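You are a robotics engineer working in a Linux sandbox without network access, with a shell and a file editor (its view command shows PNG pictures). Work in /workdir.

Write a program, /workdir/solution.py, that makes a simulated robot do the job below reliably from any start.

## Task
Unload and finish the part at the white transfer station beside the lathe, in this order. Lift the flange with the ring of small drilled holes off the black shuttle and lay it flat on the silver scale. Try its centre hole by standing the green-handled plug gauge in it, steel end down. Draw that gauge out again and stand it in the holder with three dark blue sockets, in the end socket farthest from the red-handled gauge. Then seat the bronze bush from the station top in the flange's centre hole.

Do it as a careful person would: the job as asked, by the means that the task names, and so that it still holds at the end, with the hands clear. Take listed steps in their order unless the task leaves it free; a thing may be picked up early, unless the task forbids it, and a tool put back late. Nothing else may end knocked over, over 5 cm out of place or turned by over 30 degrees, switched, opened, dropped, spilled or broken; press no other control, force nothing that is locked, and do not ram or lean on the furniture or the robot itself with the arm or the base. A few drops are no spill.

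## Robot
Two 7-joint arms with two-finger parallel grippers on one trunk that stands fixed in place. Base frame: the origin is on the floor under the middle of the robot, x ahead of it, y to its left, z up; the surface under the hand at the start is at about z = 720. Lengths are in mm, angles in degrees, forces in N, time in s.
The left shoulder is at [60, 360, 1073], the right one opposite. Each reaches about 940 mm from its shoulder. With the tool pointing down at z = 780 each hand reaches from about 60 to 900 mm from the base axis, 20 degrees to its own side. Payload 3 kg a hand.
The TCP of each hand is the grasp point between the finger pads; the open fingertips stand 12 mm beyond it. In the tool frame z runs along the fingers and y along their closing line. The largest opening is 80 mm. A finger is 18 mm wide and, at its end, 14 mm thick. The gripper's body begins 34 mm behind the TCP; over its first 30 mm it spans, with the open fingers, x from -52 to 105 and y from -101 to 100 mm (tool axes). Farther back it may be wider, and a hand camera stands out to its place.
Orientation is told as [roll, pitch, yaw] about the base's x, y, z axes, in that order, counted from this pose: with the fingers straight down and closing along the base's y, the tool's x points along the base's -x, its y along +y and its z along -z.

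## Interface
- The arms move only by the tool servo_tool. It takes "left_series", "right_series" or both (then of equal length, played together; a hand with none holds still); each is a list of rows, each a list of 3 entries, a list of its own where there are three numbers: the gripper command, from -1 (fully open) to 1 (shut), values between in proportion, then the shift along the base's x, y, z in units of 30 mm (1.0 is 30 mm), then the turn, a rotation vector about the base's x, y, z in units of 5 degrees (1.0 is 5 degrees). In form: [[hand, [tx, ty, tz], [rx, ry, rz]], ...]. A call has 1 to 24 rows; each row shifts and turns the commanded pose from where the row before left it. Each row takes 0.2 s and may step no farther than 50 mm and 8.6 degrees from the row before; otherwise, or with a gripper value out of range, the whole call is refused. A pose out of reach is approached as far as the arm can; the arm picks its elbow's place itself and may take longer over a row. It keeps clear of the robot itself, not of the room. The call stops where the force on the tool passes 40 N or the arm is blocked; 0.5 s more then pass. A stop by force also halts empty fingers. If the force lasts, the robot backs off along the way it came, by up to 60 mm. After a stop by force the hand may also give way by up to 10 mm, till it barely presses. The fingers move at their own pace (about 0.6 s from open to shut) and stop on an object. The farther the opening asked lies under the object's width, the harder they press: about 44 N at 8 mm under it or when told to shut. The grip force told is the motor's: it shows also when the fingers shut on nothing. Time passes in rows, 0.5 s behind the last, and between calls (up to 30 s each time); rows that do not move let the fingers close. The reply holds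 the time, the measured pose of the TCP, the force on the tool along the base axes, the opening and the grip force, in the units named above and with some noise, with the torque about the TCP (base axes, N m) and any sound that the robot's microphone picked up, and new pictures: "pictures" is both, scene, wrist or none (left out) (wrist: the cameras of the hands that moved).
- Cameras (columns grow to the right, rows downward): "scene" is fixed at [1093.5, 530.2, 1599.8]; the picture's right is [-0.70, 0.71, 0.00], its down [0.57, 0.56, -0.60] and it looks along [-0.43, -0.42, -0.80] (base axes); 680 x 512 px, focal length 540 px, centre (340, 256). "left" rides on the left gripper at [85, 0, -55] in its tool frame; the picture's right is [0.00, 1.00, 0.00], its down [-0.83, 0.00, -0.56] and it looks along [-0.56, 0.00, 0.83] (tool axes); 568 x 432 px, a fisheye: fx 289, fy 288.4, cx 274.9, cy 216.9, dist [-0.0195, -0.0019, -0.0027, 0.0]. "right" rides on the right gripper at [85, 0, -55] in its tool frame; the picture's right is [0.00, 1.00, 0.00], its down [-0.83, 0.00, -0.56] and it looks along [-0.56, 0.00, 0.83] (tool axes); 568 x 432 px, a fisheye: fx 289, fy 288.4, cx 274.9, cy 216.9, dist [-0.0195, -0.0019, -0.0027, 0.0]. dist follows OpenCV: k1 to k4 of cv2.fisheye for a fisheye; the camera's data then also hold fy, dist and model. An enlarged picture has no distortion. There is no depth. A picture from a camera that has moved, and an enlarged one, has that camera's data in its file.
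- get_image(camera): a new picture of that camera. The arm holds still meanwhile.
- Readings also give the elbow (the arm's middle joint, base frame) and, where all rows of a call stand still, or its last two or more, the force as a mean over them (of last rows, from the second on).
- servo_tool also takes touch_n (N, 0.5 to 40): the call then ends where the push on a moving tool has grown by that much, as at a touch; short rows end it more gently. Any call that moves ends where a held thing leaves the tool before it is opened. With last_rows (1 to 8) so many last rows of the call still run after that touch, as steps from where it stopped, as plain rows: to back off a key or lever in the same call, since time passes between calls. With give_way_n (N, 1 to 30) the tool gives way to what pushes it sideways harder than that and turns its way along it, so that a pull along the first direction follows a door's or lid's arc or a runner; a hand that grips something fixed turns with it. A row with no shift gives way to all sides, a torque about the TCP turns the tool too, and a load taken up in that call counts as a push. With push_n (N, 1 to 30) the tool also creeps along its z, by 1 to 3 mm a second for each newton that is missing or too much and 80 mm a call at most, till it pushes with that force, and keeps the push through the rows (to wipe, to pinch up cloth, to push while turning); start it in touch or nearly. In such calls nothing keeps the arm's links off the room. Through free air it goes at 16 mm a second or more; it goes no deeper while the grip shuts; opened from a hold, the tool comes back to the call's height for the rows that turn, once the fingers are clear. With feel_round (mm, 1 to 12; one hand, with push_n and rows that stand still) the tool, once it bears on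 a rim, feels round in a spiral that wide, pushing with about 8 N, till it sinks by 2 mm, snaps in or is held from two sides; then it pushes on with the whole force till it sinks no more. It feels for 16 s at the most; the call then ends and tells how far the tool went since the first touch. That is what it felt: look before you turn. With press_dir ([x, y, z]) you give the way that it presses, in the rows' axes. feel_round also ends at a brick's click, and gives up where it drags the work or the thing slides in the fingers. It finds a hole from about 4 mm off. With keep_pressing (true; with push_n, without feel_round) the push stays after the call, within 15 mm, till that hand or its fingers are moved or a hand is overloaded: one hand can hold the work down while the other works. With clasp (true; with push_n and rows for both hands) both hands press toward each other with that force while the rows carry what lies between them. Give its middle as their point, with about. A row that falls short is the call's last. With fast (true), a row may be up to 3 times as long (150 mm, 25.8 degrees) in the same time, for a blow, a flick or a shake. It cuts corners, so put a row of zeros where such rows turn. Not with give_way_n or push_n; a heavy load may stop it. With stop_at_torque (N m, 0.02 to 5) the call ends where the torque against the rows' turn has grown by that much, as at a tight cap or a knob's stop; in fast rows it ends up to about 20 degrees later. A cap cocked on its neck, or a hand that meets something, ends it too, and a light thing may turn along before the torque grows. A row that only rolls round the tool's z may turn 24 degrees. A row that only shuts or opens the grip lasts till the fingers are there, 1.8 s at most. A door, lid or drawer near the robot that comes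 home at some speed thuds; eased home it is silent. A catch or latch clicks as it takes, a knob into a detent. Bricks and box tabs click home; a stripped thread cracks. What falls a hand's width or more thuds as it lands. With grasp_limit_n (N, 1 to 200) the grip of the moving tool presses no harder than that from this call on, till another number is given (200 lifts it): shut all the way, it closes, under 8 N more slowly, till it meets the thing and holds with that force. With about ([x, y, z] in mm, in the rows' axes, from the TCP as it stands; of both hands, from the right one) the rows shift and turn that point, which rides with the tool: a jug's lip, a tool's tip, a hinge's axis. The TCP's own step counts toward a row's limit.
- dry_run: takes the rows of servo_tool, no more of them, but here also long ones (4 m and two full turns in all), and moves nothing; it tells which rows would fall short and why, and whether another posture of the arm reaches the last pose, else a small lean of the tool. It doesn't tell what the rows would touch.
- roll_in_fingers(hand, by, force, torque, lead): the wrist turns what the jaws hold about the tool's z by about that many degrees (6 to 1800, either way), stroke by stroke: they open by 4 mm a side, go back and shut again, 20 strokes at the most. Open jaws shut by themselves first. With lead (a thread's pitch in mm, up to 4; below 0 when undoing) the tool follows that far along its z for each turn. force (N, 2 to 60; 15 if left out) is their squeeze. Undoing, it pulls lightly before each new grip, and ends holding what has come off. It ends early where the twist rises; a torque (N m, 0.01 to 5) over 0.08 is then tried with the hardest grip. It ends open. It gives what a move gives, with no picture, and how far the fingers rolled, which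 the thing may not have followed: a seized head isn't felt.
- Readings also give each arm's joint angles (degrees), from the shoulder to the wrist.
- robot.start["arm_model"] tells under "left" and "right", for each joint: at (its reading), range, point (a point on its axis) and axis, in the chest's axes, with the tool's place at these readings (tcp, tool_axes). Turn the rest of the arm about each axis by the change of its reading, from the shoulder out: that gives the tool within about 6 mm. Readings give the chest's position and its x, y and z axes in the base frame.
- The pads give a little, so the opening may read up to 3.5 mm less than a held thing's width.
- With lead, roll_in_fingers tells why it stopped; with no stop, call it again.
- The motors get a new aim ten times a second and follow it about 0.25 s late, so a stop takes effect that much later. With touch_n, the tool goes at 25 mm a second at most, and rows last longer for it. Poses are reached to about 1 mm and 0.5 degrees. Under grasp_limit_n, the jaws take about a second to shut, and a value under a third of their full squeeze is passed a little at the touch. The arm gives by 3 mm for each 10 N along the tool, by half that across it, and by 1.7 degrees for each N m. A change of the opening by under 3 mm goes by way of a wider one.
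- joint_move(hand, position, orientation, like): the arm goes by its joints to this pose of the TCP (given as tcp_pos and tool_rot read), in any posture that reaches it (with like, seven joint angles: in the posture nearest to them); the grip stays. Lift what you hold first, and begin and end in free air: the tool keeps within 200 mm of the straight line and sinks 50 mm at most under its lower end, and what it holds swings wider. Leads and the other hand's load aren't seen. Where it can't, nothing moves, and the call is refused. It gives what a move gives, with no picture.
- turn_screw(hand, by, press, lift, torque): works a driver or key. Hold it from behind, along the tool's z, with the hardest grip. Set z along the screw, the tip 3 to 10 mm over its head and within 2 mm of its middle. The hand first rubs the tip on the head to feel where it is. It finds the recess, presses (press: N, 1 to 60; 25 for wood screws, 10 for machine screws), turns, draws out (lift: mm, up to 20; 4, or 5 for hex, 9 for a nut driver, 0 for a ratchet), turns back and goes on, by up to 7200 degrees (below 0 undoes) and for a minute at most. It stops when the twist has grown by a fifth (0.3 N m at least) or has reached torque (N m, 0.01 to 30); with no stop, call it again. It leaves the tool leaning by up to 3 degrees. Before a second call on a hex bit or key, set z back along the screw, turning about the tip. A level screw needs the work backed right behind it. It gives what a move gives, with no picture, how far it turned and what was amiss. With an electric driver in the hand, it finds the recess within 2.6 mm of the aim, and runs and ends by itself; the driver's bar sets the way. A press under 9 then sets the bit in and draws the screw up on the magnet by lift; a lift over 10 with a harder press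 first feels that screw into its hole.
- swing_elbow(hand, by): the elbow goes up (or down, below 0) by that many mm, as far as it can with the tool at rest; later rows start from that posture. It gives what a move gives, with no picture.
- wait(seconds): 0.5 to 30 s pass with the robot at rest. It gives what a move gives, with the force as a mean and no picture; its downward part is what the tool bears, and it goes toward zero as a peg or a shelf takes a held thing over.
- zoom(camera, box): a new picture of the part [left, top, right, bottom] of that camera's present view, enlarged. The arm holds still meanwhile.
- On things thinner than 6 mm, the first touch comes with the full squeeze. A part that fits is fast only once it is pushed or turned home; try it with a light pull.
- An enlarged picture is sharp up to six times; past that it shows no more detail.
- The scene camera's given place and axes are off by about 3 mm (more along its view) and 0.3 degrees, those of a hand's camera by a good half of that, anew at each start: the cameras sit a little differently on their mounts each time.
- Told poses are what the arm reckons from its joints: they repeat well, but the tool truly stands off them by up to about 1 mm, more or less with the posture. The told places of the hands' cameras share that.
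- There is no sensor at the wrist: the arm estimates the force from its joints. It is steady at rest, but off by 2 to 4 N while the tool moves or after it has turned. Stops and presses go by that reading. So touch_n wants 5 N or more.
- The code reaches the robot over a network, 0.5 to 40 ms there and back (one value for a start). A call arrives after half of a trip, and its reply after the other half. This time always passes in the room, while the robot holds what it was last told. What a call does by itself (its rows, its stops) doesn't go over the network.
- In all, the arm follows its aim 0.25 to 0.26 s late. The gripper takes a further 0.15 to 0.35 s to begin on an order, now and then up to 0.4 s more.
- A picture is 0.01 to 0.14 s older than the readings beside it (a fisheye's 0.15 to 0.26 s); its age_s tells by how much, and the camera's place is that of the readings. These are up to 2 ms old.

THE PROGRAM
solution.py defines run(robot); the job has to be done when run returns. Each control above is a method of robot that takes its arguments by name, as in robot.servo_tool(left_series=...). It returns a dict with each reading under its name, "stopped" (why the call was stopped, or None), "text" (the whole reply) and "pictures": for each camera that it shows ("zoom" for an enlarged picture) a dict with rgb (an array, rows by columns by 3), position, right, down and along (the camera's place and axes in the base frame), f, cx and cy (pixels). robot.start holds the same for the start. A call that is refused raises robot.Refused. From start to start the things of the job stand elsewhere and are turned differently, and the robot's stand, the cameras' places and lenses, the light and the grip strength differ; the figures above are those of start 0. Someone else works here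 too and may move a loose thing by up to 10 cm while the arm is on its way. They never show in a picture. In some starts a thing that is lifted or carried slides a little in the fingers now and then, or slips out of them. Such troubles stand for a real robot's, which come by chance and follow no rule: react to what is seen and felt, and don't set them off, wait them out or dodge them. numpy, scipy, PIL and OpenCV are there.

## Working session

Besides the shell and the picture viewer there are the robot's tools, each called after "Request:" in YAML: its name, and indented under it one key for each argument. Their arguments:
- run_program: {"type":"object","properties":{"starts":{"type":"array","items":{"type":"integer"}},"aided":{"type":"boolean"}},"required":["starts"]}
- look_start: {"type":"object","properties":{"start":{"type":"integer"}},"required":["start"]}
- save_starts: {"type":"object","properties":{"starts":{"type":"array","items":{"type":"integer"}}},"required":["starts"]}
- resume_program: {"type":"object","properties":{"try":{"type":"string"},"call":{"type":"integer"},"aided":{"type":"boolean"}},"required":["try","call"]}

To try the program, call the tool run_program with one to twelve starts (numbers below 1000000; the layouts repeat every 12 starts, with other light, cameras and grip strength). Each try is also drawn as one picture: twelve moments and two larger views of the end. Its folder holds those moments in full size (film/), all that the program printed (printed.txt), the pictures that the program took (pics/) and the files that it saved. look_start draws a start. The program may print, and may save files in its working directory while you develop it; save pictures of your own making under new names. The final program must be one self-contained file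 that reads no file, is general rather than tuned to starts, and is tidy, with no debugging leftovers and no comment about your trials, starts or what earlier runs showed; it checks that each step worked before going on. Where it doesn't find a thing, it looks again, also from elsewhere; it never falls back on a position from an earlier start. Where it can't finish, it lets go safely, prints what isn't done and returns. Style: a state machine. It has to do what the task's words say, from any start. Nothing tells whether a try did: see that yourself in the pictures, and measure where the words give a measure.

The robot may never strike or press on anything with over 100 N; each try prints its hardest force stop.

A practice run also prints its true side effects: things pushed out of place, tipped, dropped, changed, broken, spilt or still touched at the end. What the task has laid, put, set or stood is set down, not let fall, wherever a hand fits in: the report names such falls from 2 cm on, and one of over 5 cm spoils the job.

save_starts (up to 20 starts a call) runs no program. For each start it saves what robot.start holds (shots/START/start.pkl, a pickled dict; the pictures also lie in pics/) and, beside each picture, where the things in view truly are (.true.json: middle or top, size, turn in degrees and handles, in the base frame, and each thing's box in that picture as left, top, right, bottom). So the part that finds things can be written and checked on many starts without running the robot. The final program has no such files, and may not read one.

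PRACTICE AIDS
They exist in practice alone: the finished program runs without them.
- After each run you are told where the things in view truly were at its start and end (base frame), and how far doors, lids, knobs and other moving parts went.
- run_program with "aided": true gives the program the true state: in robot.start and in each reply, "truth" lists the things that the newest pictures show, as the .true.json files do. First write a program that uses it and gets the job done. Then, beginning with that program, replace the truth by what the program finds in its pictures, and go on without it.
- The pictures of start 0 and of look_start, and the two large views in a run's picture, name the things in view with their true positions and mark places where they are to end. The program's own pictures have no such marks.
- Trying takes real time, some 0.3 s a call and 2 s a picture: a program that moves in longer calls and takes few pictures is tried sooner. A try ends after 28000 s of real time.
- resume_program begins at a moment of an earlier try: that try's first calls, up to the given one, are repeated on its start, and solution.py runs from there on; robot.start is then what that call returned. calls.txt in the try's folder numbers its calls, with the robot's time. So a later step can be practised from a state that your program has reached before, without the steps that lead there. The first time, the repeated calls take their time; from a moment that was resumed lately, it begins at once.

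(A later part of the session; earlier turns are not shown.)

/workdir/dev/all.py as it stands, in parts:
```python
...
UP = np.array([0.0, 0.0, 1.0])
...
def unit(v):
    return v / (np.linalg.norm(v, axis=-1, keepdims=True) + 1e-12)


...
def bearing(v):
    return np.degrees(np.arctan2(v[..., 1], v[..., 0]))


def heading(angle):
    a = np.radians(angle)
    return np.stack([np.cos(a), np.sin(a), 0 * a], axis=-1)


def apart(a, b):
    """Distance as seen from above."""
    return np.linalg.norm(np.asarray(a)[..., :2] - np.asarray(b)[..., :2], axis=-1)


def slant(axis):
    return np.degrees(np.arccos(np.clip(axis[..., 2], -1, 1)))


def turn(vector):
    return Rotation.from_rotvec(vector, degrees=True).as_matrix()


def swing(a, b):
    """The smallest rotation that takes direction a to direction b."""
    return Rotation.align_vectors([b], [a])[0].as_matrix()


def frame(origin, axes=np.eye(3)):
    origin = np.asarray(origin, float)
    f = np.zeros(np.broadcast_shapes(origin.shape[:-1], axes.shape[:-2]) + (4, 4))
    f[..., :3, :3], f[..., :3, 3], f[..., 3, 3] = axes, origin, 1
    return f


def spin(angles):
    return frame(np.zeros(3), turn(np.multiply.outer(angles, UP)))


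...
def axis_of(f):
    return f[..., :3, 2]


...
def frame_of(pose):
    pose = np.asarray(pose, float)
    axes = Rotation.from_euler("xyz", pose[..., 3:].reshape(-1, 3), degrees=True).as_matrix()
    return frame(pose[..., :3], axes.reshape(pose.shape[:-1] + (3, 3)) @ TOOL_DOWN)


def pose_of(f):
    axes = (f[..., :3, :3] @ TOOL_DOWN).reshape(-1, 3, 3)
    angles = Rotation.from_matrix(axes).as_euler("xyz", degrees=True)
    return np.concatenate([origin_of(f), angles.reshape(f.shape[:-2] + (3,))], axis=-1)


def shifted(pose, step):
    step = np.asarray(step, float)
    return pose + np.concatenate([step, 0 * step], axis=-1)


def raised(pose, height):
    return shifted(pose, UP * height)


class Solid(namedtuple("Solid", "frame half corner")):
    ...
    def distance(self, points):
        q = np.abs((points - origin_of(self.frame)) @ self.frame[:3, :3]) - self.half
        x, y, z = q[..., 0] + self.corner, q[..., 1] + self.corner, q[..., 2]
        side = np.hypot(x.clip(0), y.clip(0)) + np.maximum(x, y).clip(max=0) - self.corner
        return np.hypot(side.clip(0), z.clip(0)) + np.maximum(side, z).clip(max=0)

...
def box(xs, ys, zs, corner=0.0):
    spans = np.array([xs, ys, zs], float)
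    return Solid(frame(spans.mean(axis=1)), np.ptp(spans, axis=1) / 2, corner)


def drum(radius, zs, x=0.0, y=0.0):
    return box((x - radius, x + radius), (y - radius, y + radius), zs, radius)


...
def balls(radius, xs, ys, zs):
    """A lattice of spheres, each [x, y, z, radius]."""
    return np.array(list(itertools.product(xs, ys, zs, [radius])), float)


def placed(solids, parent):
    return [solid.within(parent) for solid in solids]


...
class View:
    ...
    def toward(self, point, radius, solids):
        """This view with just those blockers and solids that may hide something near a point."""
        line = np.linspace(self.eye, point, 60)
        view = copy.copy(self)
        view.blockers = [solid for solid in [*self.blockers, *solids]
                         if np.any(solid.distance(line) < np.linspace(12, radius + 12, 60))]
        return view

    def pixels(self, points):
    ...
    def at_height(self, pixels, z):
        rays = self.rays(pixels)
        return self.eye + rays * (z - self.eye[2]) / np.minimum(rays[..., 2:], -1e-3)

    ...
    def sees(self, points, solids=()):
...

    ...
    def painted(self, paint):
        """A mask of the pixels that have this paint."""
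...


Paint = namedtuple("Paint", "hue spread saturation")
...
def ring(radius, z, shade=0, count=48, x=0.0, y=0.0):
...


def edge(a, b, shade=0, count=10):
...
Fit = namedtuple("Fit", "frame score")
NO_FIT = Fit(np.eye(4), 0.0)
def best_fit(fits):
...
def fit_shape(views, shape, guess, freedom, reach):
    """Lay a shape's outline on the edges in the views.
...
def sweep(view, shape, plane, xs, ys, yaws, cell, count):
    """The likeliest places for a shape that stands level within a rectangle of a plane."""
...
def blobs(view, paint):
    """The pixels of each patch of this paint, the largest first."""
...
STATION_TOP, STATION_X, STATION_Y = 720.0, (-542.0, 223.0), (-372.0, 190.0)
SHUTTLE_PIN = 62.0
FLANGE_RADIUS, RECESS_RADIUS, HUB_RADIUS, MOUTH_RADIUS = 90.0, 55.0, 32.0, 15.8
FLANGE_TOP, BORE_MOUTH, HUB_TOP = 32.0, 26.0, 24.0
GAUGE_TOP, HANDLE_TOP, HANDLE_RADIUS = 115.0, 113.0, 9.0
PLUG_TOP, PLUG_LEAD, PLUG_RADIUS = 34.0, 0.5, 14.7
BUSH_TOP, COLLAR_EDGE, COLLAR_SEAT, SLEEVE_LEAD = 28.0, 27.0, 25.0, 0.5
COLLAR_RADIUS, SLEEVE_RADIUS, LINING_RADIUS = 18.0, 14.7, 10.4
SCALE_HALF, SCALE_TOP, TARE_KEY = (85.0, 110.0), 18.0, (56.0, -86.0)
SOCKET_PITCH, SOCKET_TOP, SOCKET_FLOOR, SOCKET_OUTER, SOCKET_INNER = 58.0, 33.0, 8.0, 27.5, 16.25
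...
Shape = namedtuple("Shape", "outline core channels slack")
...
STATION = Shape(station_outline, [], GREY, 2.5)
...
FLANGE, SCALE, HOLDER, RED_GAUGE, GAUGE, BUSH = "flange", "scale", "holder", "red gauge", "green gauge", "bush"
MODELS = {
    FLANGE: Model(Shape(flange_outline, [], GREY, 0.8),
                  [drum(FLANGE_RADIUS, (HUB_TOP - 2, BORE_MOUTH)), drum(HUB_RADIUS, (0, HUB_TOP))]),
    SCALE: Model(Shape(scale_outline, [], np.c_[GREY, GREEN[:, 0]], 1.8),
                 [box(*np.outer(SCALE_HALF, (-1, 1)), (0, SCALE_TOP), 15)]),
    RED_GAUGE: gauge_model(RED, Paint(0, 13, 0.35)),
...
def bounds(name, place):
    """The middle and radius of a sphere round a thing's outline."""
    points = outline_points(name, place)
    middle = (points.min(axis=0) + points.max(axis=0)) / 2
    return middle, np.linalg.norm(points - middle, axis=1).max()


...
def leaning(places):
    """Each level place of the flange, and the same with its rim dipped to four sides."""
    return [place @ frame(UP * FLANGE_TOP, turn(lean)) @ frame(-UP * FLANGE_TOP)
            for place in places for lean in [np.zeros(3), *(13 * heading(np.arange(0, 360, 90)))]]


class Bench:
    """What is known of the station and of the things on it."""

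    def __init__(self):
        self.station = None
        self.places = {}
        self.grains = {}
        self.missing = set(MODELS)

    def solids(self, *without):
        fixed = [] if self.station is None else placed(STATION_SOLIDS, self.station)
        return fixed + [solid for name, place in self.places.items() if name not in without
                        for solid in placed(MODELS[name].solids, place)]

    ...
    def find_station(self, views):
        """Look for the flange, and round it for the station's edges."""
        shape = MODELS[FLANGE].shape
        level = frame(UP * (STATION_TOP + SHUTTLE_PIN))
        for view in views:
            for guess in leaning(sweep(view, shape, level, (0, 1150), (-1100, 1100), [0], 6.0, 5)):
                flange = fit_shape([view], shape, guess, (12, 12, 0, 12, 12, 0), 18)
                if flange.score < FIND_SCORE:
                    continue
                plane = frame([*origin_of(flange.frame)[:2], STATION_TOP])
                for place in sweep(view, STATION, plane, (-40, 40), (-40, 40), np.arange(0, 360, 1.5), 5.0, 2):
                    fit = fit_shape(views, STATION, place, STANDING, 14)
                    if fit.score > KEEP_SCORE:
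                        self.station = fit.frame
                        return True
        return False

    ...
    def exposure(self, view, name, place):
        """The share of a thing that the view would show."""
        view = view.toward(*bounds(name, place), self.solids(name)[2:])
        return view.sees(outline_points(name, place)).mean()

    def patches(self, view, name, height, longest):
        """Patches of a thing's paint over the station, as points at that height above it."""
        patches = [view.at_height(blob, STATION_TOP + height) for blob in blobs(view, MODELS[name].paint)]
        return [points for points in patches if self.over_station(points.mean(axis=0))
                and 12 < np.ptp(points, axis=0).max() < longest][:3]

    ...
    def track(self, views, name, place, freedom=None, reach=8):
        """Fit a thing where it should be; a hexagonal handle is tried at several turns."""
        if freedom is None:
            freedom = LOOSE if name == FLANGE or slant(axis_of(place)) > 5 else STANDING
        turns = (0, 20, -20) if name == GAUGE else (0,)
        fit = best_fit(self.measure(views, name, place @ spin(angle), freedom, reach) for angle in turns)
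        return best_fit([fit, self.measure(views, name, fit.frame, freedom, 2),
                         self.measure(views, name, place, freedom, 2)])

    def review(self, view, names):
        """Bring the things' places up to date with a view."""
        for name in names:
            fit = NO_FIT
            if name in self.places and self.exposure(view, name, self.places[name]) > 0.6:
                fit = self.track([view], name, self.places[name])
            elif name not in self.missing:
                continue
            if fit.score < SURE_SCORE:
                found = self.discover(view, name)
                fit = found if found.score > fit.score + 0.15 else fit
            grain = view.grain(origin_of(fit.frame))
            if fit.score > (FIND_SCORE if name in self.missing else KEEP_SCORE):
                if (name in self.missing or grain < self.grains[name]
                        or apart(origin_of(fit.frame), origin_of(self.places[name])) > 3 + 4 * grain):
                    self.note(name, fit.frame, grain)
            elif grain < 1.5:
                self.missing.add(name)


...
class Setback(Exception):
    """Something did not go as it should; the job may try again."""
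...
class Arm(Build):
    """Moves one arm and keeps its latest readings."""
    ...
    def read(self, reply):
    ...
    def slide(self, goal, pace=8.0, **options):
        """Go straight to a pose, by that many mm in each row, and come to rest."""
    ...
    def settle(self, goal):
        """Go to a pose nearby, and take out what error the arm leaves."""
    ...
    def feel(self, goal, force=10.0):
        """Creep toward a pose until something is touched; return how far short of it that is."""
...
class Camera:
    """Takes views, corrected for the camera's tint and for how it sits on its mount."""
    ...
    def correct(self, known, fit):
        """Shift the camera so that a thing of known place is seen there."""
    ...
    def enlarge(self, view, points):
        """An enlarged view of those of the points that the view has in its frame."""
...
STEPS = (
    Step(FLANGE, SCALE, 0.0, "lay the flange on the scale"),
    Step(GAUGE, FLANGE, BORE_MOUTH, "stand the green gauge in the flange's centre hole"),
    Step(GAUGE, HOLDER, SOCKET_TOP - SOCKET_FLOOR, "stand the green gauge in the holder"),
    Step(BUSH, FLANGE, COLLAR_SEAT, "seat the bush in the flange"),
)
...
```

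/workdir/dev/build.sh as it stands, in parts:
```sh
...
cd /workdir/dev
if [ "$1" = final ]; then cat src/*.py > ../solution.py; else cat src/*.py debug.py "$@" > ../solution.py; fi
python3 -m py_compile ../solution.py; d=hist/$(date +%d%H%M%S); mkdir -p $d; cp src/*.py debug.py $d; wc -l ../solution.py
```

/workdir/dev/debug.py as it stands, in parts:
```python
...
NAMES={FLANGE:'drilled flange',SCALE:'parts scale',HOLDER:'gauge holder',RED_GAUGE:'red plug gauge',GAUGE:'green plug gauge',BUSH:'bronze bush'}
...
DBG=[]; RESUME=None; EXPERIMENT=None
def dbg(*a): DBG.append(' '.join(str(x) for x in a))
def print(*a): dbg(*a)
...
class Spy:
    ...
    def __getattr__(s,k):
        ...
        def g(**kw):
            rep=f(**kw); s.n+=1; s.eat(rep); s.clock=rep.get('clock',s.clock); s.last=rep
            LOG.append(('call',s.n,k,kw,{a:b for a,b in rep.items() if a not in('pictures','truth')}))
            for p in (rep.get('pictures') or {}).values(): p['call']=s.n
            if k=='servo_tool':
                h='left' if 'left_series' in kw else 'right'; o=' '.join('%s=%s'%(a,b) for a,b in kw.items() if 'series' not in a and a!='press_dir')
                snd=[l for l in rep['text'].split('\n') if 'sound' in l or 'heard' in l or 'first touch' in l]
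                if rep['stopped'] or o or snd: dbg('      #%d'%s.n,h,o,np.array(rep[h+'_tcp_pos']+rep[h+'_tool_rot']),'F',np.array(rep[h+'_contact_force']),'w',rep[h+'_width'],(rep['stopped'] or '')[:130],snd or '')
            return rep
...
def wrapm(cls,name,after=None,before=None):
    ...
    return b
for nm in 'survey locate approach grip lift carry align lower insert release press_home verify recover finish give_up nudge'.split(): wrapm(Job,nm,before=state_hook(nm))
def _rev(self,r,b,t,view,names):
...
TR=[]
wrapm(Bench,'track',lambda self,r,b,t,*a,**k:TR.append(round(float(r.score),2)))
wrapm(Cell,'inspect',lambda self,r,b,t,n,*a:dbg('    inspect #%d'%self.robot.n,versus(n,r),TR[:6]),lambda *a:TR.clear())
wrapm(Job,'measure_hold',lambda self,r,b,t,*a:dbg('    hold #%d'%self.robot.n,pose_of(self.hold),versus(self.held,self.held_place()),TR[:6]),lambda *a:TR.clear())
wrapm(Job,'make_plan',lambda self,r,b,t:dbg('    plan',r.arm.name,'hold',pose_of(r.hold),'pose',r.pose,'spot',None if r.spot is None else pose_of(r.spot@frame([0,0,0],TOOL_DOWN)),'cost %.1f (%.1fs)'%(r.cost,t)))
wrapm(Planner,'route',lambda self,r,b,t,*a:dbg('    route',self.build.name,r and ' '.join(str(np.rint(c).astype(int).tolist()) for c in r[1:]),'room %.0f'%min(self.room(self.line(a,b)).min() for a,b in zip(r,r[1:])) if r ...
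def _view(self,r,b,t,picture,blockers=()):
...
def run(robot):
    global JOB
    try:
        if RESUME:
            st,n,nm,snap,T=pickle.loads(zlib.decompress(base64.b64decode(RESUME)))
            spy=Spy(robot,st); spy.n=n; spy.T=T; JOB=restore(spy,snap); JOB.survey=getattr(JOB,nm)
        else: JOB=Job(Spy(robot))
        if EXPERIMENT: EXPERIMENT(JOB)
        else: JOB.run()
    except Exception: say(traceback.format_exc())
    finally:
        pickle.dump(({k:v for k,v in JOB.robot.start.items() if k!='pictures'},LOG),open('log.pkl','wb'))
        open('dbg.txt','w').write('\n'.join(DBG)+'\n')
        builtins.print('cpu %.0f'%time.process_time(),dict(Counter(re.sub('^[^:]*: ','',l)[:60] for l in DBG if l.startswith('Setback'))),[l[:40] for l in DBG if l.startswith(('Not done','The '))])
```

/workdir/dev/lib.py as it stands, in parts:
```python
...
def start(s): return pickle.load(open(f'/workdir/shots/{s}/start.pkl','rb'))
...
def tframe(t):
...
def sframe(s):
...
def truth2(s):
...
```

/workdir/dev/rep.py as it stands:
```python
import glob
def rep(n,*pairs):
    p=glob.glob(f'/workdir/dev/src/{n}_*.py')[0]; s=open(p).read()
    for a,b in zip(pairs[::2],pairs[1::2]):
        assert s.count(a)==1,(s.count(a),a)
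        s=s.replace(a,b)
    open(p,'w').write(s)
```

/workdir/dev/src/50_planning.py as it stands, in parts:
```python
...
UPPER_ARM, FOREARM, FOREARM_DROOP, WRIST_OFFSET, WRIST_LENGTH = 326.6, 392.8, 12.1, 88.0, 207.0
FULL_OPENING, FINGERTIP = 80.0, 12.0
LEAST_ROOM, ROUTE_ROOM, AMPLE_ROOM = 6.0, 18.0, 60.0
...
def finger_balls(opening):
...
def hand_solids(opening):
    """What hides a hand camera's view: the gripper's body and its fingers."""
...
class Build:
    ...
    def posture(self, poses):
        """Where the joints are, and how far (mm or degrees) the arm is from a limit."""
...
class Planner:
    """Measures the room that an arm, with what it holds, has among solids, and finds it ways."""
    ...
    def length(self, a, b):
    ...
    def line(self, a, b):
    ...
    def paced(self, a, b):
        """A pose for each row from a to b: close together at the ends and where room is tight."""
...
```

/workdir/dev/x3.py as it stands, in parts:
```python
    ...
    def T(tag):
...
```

View /workdir/dev/a.png

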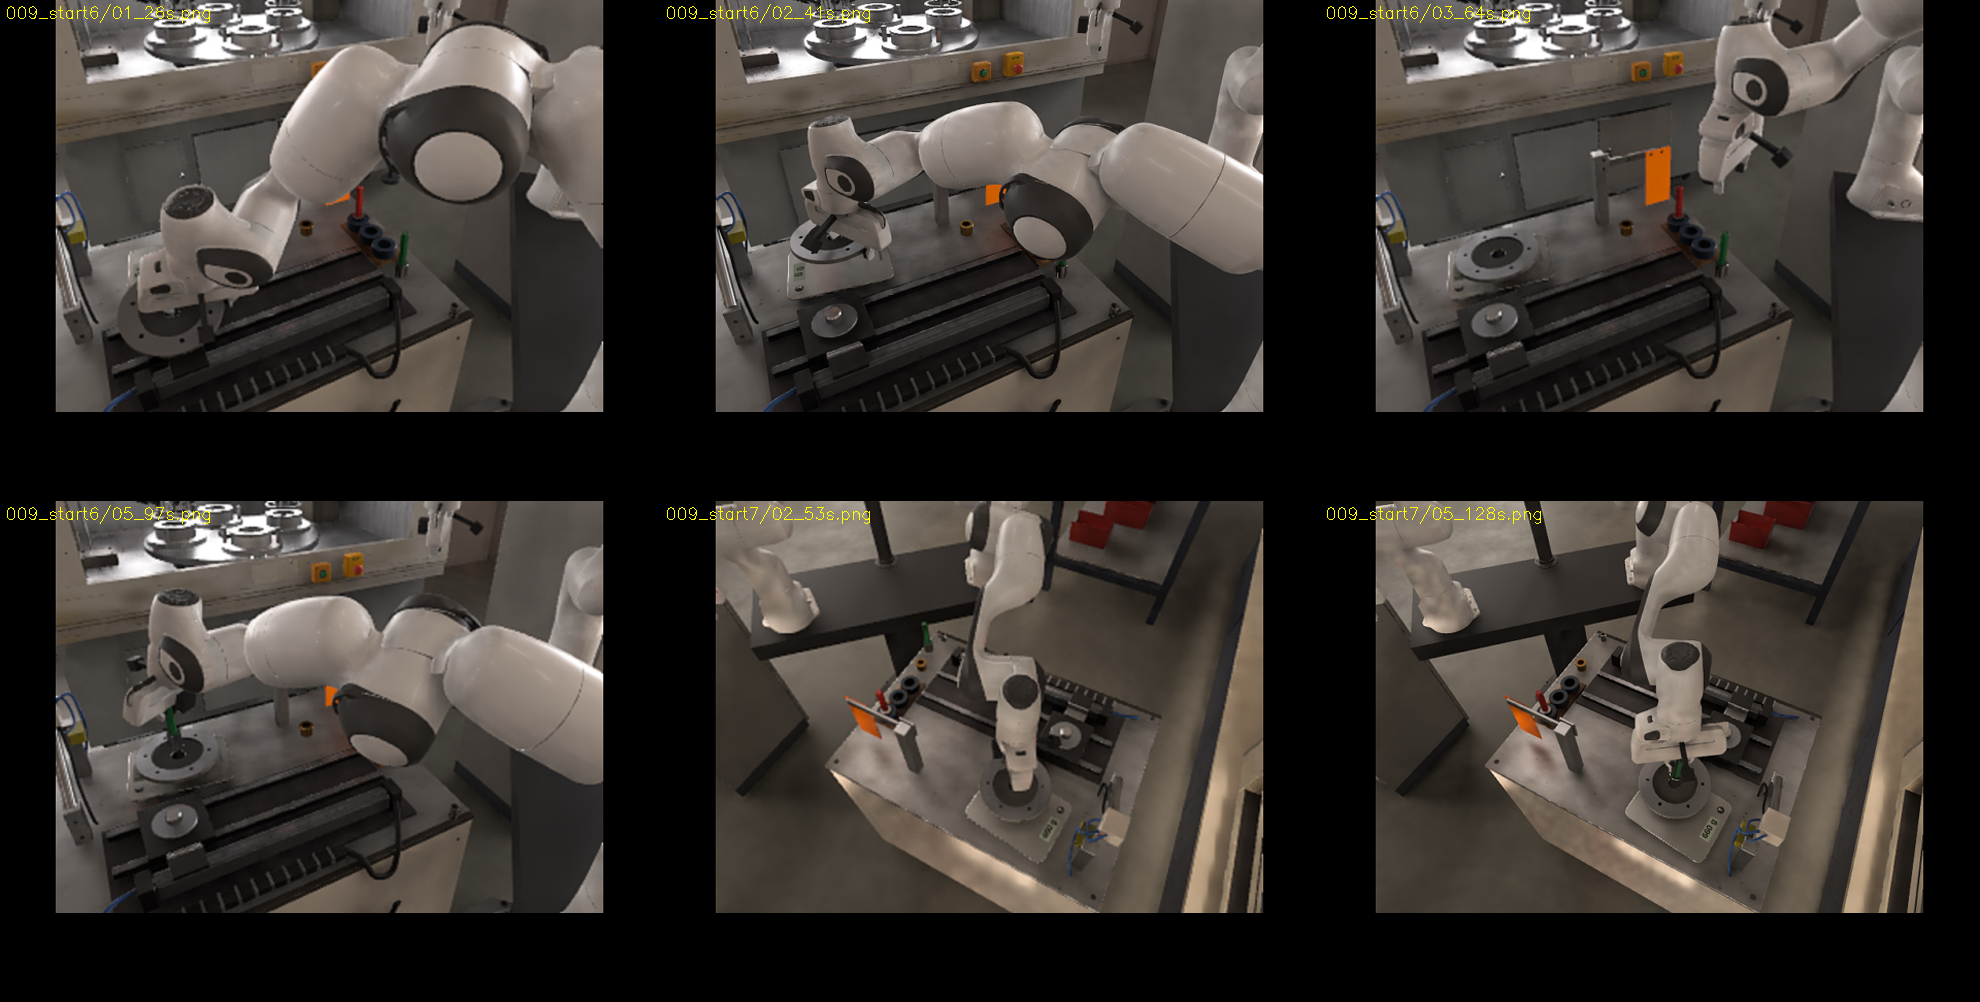

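```bash
cd /workdir/dev; python3 - <<'EOF'
from rep import rep
rep(10,"import copy\n","import contextlib\nimport copy\n",
"def origin_of(f):",'''def turned_about(point, axes):
    return frame(point, axes) @ frame(-np.asarray(point, float))


def origin_of(f):''',
"def carry_points(f, points):",'''def untwisted(f, like):
    """The frame of a round thing, turned about its z to come nearest to another frame."""
    return frame(origin_of(f), swing(axis_of(like), axis_of(f)) @ like[:3, :3])


def carry_points(f, points):''')
rep(20,'''def match_edges(''','''def unless_outdone(fit, rival, margin):
    return rival if rival.score > fit.score + margin else fit


def match_edges(''')
rep(30,'''# The top is left a little low, so that fingertips may come close to it.
STATION_SOLIDS = [
    box(STATION_X, STATION_Y, (-700, -9)),
    box((-438, 138), (-90, 150), (-9, 0)),          # base plate
''','''STATION_FLOORS = [box(STATION_X, STATION_Y, (-700, 0)), box((-438, 138), (-90, 150), (0, 7))]
STATION_SOLIDS = [
''','''    box((135, 185), (-112, -72), (0, 50)),
]
''','''    box((135, 185), (-112, -72), (0, 50)),
]
KEEP_OUT = [
    box((-545, -485), (105, 200), (0, 30)),         # the corner where a loose socket is kept
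    box((-1900, -1190), (-540, -20), (-720, 1500)),  # the cabinet behind the robot
]
''',
'''# A model has a shape, the solids that it fills, and maybe a paint that shows at its spots.
Model = namedtuple("Model", "shape solids paint spots", defaults=(None, None))
''','''# A model has a shape and the solids that it fills; maybe also a paint that shows at its spots,
# and a hull of points on which it can come to lie.
Model = namedtuple("Model", "shape solids paint spots hull", defaults=(None, None, None))


def hoops(*sections):
    return np.vstack([ring(radius, z, count=12)[:, :3] for radius, z in sections])
''',
'''    return Model(Shape(gauge_outline, core, channels, 0.7), solids, paint, edge(UP * 45, UP * 105)[:, :3])
''','''    hull = hoops((PLUG_RADIUS, 0), (PLUG_RADIUS, PLUG_TOP), *((8, z) for z in (55, 70, 85, 100, 113)))
    spots = edge(UP * 45, UP * 105)[:, :3]
    return Model(Shape(gauge_outline, core, channels, 0.7), solids, paint, spots, hull)
''',
'''                [drum(COLLAR_RADIUS, (0, BUSH_TOP))], Paint(36, 12, 0.25), ring(14, BUSH_TOP - 1, 0, 16)[:, :3]),
''','''                [drum(COLLAR_RADIUS, (0, BUSH_TOP))], Paint(36, 12, 0.25), hoops((14, COLLAR_EDGE)),
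                hoops((SLEEVE_RADIUS, 0), (COLLAR_RADIUS, COLLAR_SEAT), (COLLAR_RADIUS, BUSH_TOP))),
''')
rep(50,"Posture(wrist, elbow, hinge, slack)","Posture(wrist, elbow, -self.side * hinge, slack)",
'''    """Measures the room that an arm, with what it holds, has among solids, and finds it ways."""
''','''    """Measures the room that an arm, with what it holds, has among solids, and finds it ways.

    A planner for taking or setting down lets the fingers and the load come right down on things.
    """
''',
'''opening, load=np.zeros((0, 4))):''','''opening, load=NO_LOAD, down=False):''',
'''        self.balls = np.vstack([build.balls, finger_balls(opening), load])
''','''        self.balls = np.vstack([build.balls, finger_balls(opening), load])
        self.lifts = np.zeros((len(self.balls), 3))
        self.lifts[len(build.balls):] = UP * (LEAST_ROOM + 4) * down
''',
'''        links = [wrist + aside * hinge + behind * back
                 for aside, behind in ((-5, 0), (35, 0), (72, 0), (65, 70), (45, 140), (10, 210))]
        centres = np.concatenate([carry_points(frame_of(poses)[live], self.balls[:, :3]),
                                  np.stack(links, axis=1)[live]], axis=1)
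        radii = np.r_[self.balls[:, 3], np.full(len(links), 56.0)]
''','''        links = [wrist + aside * hinge + behind * back for aside, behind, _ in FOREARM_BALLS]
        centres = np.concatenate([carry_points(frame_of(poses)[live], self.balls[:, :3]) + self.lifts,
                                  np.stack(links, axis=1)[live]], axis=1)
        radii = np.r_[self.balls[:, 3], FOREARM_BALLS[:, 2]]
''',
'''
Posture = namedtuple(''','''# The forearm, from the wrist to the elbow: how far inward, how far back, and the radius.
FOREARM_BALLS = np.array([[-5, 0, 56], [35, 0, 60], [72, 0, 64], [65, 70, 58], [45, 140, 58],
                          [10, 210, 60], [0, 300, 70], [0, FOREARM, 100]])
NO_LOAD = np.zeros((0, 4))

Posture = namedtuple(''')
rep(60,'''            self.aim = self.pose if reply["stopped"] or "push_n" in options else part[-1]
            if reply["stopped"]:
                return reply["stopped"]
''','''            self.aim = part[-1]
            lag = np.abs(self.pose - self.aim)
            if reply["stopped"] or lag[:3].max() > 7 or lag[3:].max() > 4:
                self.aim = self.pose
                return reply["stopped"] or "it fell short"
''',"for _ in range(5):\n            stop = self.slide(goal)","for _ in range(3):\n            stop = self.slide(goal)",
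"error[:3].max() < 0.35 and error[3:5].max() < 0.25","error[:3].max() < 0.6 and error[3:5].max() < 0.4",
'''    def feel(self, goal, force=10.0):
        """Creep toward a pose until something is touched; return how far short of it that is."""
        self.slide(goal, pace=2.5, touch_n=force)
        return np.linalg.norm(self.pose[:3] - goal[:3])

    def press(self, force, **options):
        return self.play([self.aim] * 6, push_n=force, press_dir=[0, 0, -1], **options)

    def set_fingers(self, opening):
        self.opening = opening
        self.play([self.aim] * 3)
''','''    def feel(self, goal, within, force=10.0):
        """Creep toward a pose until something is touched; tell whether that is near enough to it.

        The force is only an estimate, so a touch that comes too early is tried once more.
        """
        for limit in (force, force + 3):
            self.slide(goal, pace=2.5, touch_n=limit)
            if np.linalg.norm(self.pose[:3] - goal[:3]) < within:
                return True
        return False

    def set_fingers(self, opening, force=FULL_GRIP):
        self.opening = opening
        self.play([self.aim] * 4, grasp_limit_n=force)
''',"class Setback(Exception):","FULL_GRIP, LIGHT_GRIP = 200.0, 6.0\n\n\nclass Setback(Exception):")
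EOF
cat > src/40_bench.py <<'EOF'
# ---------------------------------------------------------------- finding things

STANDING, LOOSE = (8, 8, 0, 0, 0, 8), (8, 8, 8, 8, 8, 8)
KEEP_SCORE, FIND_SCORE, SURE_SCORE, CLOSE_SCORE = 0.42, 0.58, 0.72, 0.86


def outline_points(name, place):
    return carry_points(place, MODELS[name].shape.outline(np.array([1e3, 0, 1e3]))[:, :3])


def bounds(name, place):
    """The middle and radius of a sphere round a thing's outline."""
    points = outline_points(name, place)
    middle = (points.min(axis=0) + points.max(axis=0)) / 2
    return middle, np.linalg.norm(points - middle, axis=1).max()


def middle_of(name, place):
    return bounds(name, place)[0]


def tipped(point, height, yaw, tilt):
    """The frame of a tilted thing, given the point of its axis at that height over its foot."""
    return frame(point) @ spin(yaw) @ frame(np.zeros(3), turn([0, tilt, 0])) @ frame(-UP * height)


def leaning(places):
    """Each level place of the flange, and the same with its rim dipped to four sides."""
    return [place @ turned_about(UP * FLANGE_TOP, turn(lean))
            for place in places for lean in [np.zeros(3), *(13 * heading(np.arange(0, 360, 90)))]]


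def is_level(place):
    return slant(axis_of(place)) < 0.01


def sockets(holder):
    return holder @ frame([[x, 0, SOCKET_FLOOR] for x in SOCKET_PITCH * np.arange(-1, 2)])


class Bench:
    """What is known of the station and of the things on it.

    A missing thing has to be seen again before it is used.  Till then its last place, if it
    has one, is still kept clear of.  The grain tells how finely a place was seen.
    """

    def __init__(self):
        self.station = None
        self.places = {}
        self.grains = {}
        self.last_seen = {}
        self.missing = set(MODELS)

    def fixed(self, solids):
        return [] if self.station is None else placed(solids, self.station)

    def things(self, *without):
        return [solid for name, place in self.places.items() if name not in without
                for solid in placed(MODELS[name].solids, place)]

    def solids(self, *without):
        return self.fixed(STATION_SOLIDS) + self.things(*without)

    def obstacles(self, *without):
        return self.fixed(STATION_FLOORS + KEEP_OUT) + self.solids(*without)

    def note(self, name, place, grain=np.inf):
        self.places[name], self.grains[name] = place, grain
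        self.last_seen[name] = middle_of(name, place)
        self.missing.discard(name)

    def forget(self, name, point):
        self.places.pop(name, None)
        self.last_seen[name] = point
        self.missing.add(name)

    def over_station(self, point):
        x, y, _ = (point - origin_of(self.station)) @ self.station[:3, :3]
        return STATION_X[0] - 15 < x < STATION_X[1] + 15 and STATION_Y[0] - 15 < y < STATION_Y[1] + 25

    def find_station(self, views):
        """Look for the flange, and round it for the station's edges."""
        shape = MODELS[FLANGE].shape
        level = frame(UP * (STATION_TOP + SHUTTLE_PIN))
        for view in views:
            for guess in leaning(sweep(view, shape, level, (0, 1150), (-1100, 1100), [0], 6.0, 5)):
                flange = fit_shape([view], shape, guess, (12, 12, 0, 12, 12, 0), 18)
                if flange.score < FIND_SCORE:
                    continue
                plane = frame([*origin_of(flange.frame)[:2], STATION_TOP])
                for place in sweep(view, STATION, plane, (-40, 40), (-40, 40), np.arange(0, 360, 1.5), 5.0, 2):
                    fit = fit_shape(views, STATION, place, STANDING, 14)
                    if fit.score > KEEP_SCORE:
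                        self.station = fit.frame
                        return True
        return False

    def fit_station(self, views, freedom):
        views = [view.toward(origin_of(self.station), 2000, self.things()) for view in views]
        return fit_shape(views, STATION, self.station, freedom, 12)

    def measure(self, views, name, guess, reach, freedom=None):
        """Fit a thing near a guess; the score counts its paint too.  A level guess stays level."""
        model = MODELS[name]
        middle, radius = bounds(name, guess)
        views = [view.toward(middle, radius, self.solids(name)) for view in views]
        place, score = fit_shape(views, model.shape, guess,
                                 freedom or (STANDING if is_level(guess) else LOOSE), reach)
        if model.paint is None:
            return Fit(place, score)
        view = views[0]
        spots = carry_points(place, model.spots)
        columns, rows = np.rint(view.pixels(spots[view.sees(spots)])).astype(int).T
        share = view.painted(model.paint)[rows, columns].sum() / max(len(rows), 1)
        if view.grain(middle) > 0.75:
            # A coarse view does not tell how far off a small thing is.
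            found = middle_of(name, place)
            place = frame(view.at_height(view.pixels(found), middle[2]) - found) @ place
        return Fit(place, score * min(1.0, share / 0.8))

    def exposure(self, view, name, place):
        """The share of a thing that the view would show."""
        view = view.toward(*bounds(name, place), self.solids(name))
        return view.sees(outline_points(name, place)).mean()

    def landings(self, view, name, place):
        """A place on the station top, and those along its line of sight that rest on other things."""
        hull = carry_points(place, MODELS[name].hull)
        sight = view.eye - hull.mean(axis=0)
        shifts = np.outer(np.arange(3.0, 70.0, 2.0), sight / max(sight[2], 1.0))
        gaps = [solid.distance(hull + shifts[:, None]).min(axis=1)
                for solid in self.fixed(STATION_FLOORS) + self.solids(name)]
        free = np.min(gaps, axis=0) > -1.0
        return [place, *(frame(shifts[1:][free[1:] & ~free[:-1]]) @ place)]

    def patches(self, view, name, height):
        """Patches of a thing's paint over the station, as points at that height above it."""
        patches = [view.at_height(blob, STATION_TOP + height) for blob in blobs(view, MODELS[name].paint)]
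        return [points for points in patches if self.over_station(points.mean(axis=0))]

    def upright_guesses(self, view, name):
        def swept(height, yaws, cell, count):
            plane = self.station @ frame(UP * height)
            return sweep(view, MODELS[name].shape, plane, STATION_X, STATION_Y, yaws, cell, count)

        if name == FLANGE:
            return [place for height in (SHUTTLE_PIN, SCALE_TOP, 0) for place in swept(height, [0], 6.0, 2)]
        if name == SCALE:
            return swept(0, np.arange(0, 360, 4), 3.5, 30)
        if name == HOLDER:
            return swept(0, np.arange(0, 180, 6), 3.0, 5)
        guesses = list(sockets(self.places[HOLDER])) if HOLDER in self.places else []
        guesses += [self.places[FLANGE]] if FLANGE in self.places else []
        if name == BUSH:
            return guesses + swept(0, [0], 2.0, 3)
        foot = SOCKET_FLOOR if name == RED_GAUGE else 0.0
        for height, sense in ((GAUGE_TOP, 1), (PLUG_TOP, -1)):
            for blob in blobs(view, MODELS[name].paint)[:8]:
                points = view.at_height(blob, STATION_TOP + foot + height)
                away = sense * apart(points, view.eye)
                end = points[away > away.max() - 2 * HANDLE_RADIUS].mean(axis=0)
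                guesses.append(frame(end - UP * height))
        return guesses

    def fallen_guesses(self, view, name, upright):
        if name == FLANGE:
            return [place for place in leaning(upright[:4]) if not is_level(place)]
        guesses = [place for place in upright if name == GAUGE and origin_of(place)[2] < STATION_TOP + 1]
        patches = [points for points in self.patches(view, name, PLUG_RADIUS)
                   if 12 < np.ptp(points, axis=0).max() < (135 if name == GAUGE else 70)]
        for points in patches[:3]:
            middle = points.mean(axis=0)
            if name == GAUGE:
                yaw = bearing(np.linalg.eigh(np.cov(points.T))[1][:, -1])
                guesses += [tipped(middle - UP * 3.5, (PLUG_TOP + GAUGE_TOP) / 2, yaw + flip, 94)
                            for flip in (0, 180)]
            else:
                guesses += [tipped(middle + UP * 1.5, BUSH_TOP / 2, yaw, 83) for yaw in range(0, 360, 30)]
                guesses += [tipped(middle, BUSH_TOP / 2, 0, tilt) for tilt in (0, 180)]
        return [place for guess in guesses if self.over_station(origin_of(guess))
                for place in self.landings(view, name, guess)]

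    def plausible(self, view, name, place):
        """Whether a thing could be there: over the station, inside no part of it, and in sight."""
        points = outline_points(name, place)
        return (self.over_station(points.mean(axis=0))
                and all(np.mean(solid.distance(points) < -2) < 0.06 for solid in self.fixed(STATION_SOLIDS))
                and self.exposure(view, name, place) > 0.45)

    def best_of(self, view, name, guesses):
        guesses = itertools.islice((guess for guess in guesses if self.plausible(view, name, guess)),
                                   4 if name == SCALE else None)
        fits = [self.measure([view], name, guess, 18 if name == FLANGE else 7) for guess in guesses]
        fits = [self.measure([view], name, fit.frame, 4) for fit in fits if fit.score > FIND_SCORE / 2]
        return best_fit(fit for fit in fits if fit.score > FIND_SCORE and self.plausible(view, name, fit.frame))

    def discover(self, view, name):
        """Look for a thing anywhere on the station, first as it should stand, then as it may have fallen."""
        upright = self.upright_guesses(view, name)
        fit = self.best_of(view, name, upright)
        if name in (FLANGE, GAUGE, BUSH) and fit.score < CLOSE_SCORE:
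            fit = unless_outdone(fit, self.best_of(view, name, self.fallen_guesses(view, name, upright)), 0.1)
        return fit

    def track(self, views, name, place, reach=8, freedom=None):
        """Fit a thing where it should be; a hexagonal handle is tried at several turns."""
        turns = (0, 20, -20) if name == GAUGE else (0,)
        fit = best_fit(self.measure(views, name, place @ spin(angle), reach, freedom) for angle in turns)
        return best_fit([fit, *(self.measure(views, name, guess, 2, freedom) for guess in (fit.frame, place))])

    def examine(self, view, name, place):
        """Fit a thing in a close view; where that goes poorly, let it be tilted, nearer or farther."""
        fit = self.track([view], name, place, 5)
        if fit.score > CLOSE_SCORE or name not in (FLANGE, GAUGE, BUSH):
            return fit
        sight = unit(middle_of(name, fit.frame) - view.eye)
        loose = best_fit(self.track([view], name, frame(sight * shift) @ fit.frame, 5, LOOSE)
                         for shift in ((0,) if name == FLANGE else (0, -10, 10, -22, 22)))
        return unless_outdone(fit, loose, 0.2 if name == FLANGE else 0.1)

    def has_moved(self, view, name, place):
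        """Whether a view that shows a thing at this place contradicts its known place."""
        known = self.places[name]
        middles = np.array([middle_of(name, known), middle_of(name, place)])
        return (np.linalg.norm(np.diff(view.pixels(middles), axis=0)) > 4 + 3 / view.grain(middles[0])
                or axis_of(known) @ axis_of(place) < 0.9)

    def review(self, view, names):
        """Bring the things' places up to date with a view."""
        for name in names:
            lost = name in self.missing
            fit = NO_FIT
            if name in self.places and self.exposure(view, name, self.places[name]) > (0.4 if lost else 0.6):
                fit = self.track([view], name, self.places[name])
            elif not lost:
                continue
            if fit.score < SURE_SCORE:
                fit = unless_outdone(fit, self.discover(view, name), 0.05 if lost else 0.15)
            grain = view.grain(origin_of(fit.frame))
            if fit.score > (FIND_SCORE if lost else KEEP_SCORE):
                if lost or grain < self.grains[name] or self.has_moved(view, name, fit.frame):
                    self.note(name, fit.frame, grain)
            elif grain < 1.5:
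                self.missing.add(name)


EOF
cat > src/70_handling.py <<'EOF'
# ---------------------------------------------------------------- how things are taken and put

# A step takes a thing to a support, where it sinks by that depth.
Step = namedtuple("Step", "thing support depth words")
LAY_FLANGE, TRY_BORE, STOW_GAUGE, SEAT_BUSH = STEPS = (
    Step(FLANGE, SCALE, 0.0, "lay the flange on the scale"),
    Step(GAUGE, FLANGE, BORE_MOUTH, "stand the green gauge in the flange's centre hole"),
    Step(GAUGE, HOLDER, SOCKET_TOP - SOCKET_FLOOR, "stand the green gauge in the holder"),
    Step(BUSH, FLANGE, COLLAR_SEAT, "seat the bush in the flange"),
)

# A hold is the tool's frame in the thing's frame; the fingers close along the thing's y.
# For each thing: its usual holds with their costs, the heights and pitches of a hold that is still
# good for the job, the opening to take it with, its widths in the fingers, the leans (with costs)
# at which it may be let go at a stopover, and the thing as spheres.
Handling = namedtuple("Handling", "holds heights pitches opening widths leans load")


def pitched_holds(height, costs):
    return [(frame_of([0, 0, height, 0, pitch, 0]), cost) for pitch, cost in costs.items()]


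def wreath(radius, z, count, size):
    return np.c_[ring(radius, z, count=count)[:, :3], np.full(count, size)]


HANDLING = {
    # One finger goes into the centre hole and the other over the rim.
    FLANGE: Handling([(frame_of([0, side * 51.5, 20, 0, 0, 0]), 0) for side in (-1, 1)],
                     (0, 50), (-45, 45), FULL_OPENING, (70.0, 79.0), {0: 0},
                     np.vstack([wreath(83, 29, 24, 8), wreath(55, 34, 8, 14), wreath(22, 11, 8, 11)])),
    GAUGE: Handling(pitched_holds(92, {20: 0, 10: 3, 28: 3, 0: 8, 36: 10, 50: 25, -20: 25}),
                    (70, 116), (-30, 55), 50.0, (11.0, 26.0), {0: 0},
                    np.vstack([balls(16, [0], [0], [14, 26]), balls(10, [0], [0], [48, 64])])),
    # A bush that is upside down is first laid on its side.
    BUSH: Handling(pitched_holds(31, {10: 0, 0: 1, 20: 3, 28: 8, -12: 8, 35: 15, 48: 30}),
                   (23, 38), (-18, 38), 56.0, (26.0, 42.0),
                   {0: 0, 11: 5, 22: 20, 85: 150, 100: 150, 113: 160, 180: 300},
                   balls(18, [0], [0], [16])),
}
HOVER = 45.0
SPINS = spin(np.arange(0.0, 360.0, 10.0))
SWING_HEIGHT = 101.0
ENTRY_TILT = 11.0

# A way tells which arm takes the thing in which pose, how it then holds it, and in which pose it
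# puts it on which support (None for a stopover on the station top), tilting it to which side.
Way = namedtuple("Way", "cost arm pick hold put support side", defaults=[np.inf] + [None] * 6)


def cheapest(ways):
    return min(ways, key=lambda way: way.cost, default=Way())


def tightness(room):
    return np.where(room < LEAST_ROOM, np.inf, (30.0 - room).clip(0) ** 2 / 20)


def has_fallen(name, place):
    return name != FLANGE and slant(axis_of(place)) > 12


def load_of(name, hold):
    load = HANDLING[name].load
    return np.c_[carry_points(np.linalg.inv(hold), load[:, :3]), load[:, 3]]


def leaned(name, angle):
    """The frame of a thing that touches the ground leaning about its y."""
    place = frame(np.zeros(3), turn([0, angle, 0]))
    return frame(-UP * carry_points(place, MODELS[name].hull)[:, 2].min()) @ place if angle else place


def entry(side, ahead, height, tilt):
    """A plug's frame, counted from its seat, as it leans over its low edge to one side along y."""
    return (frame([0, side * ahead, height])
            @ turned_about([0, side * PLUG_RADIUS, 0], turn([-side * tilt, 0, 0])))


def best_pose(planner, frames, costs, holds, yaw):
    """Choose one of a thing's frames, with room for all the holds; give the first hold's pose there."""
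    tools = frames @ holds[0]
    poses = planner.build.poses(tools)
    costs = (costs + 0.02 * np.abs(poses[:, 5] - yaw) + 25 * np.abs(tools[:, 2, 1])
             + np.where(slant(-axis_of(tools)) > 70, np.inf, 0))
    bound = costs + tightness(planner.build.posture(poses).slack)
    live = np.argsort(bound)[:min(400, np.isfinite(bound).sum())]
    if not len(live):
        return None, np.inf
    poses = poses[live]
    passes = [raised(poses, height) for height in (0.0, HOVER / 2, HOVER + 5)]
    passes += [planner.build.poses(frames[live] @ hold) for hold in holds[1:]]
    room = np.min([planner.room(each) for each in passes], axis=0)
    roofed = np.min([planner.room(raised(poses, height)) for height in (90, 130)], axis=0) < 0
    totals = costs[live] + tightness(room) + 6 * roofed
    return poses[totals.argmin()], totals.min()


def scale_margin(points):
    """How far a hub at these points of the scale's frame is from the edge and from the tare key."""
    edge_gap = np.min(SCALE_HALF - np.abs(points[..., :2]), axis=-1)
    return np.minimum(edge_gap, apart(points, TARE_KEY) - 25) - HUB_RADIUS


def seat_of(step, places):
    """Where the step's thing belongs."""
    if step.support == SCALE:
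        return places[SCALE] @ frame(UP * SCALE_TOP)
    if step.support == FLANGE:
        return places[FLANGE] @ frame(UP * (BORE_MOUTH - step.depth))
    ends = sockets(places[HOLDER])[::2]
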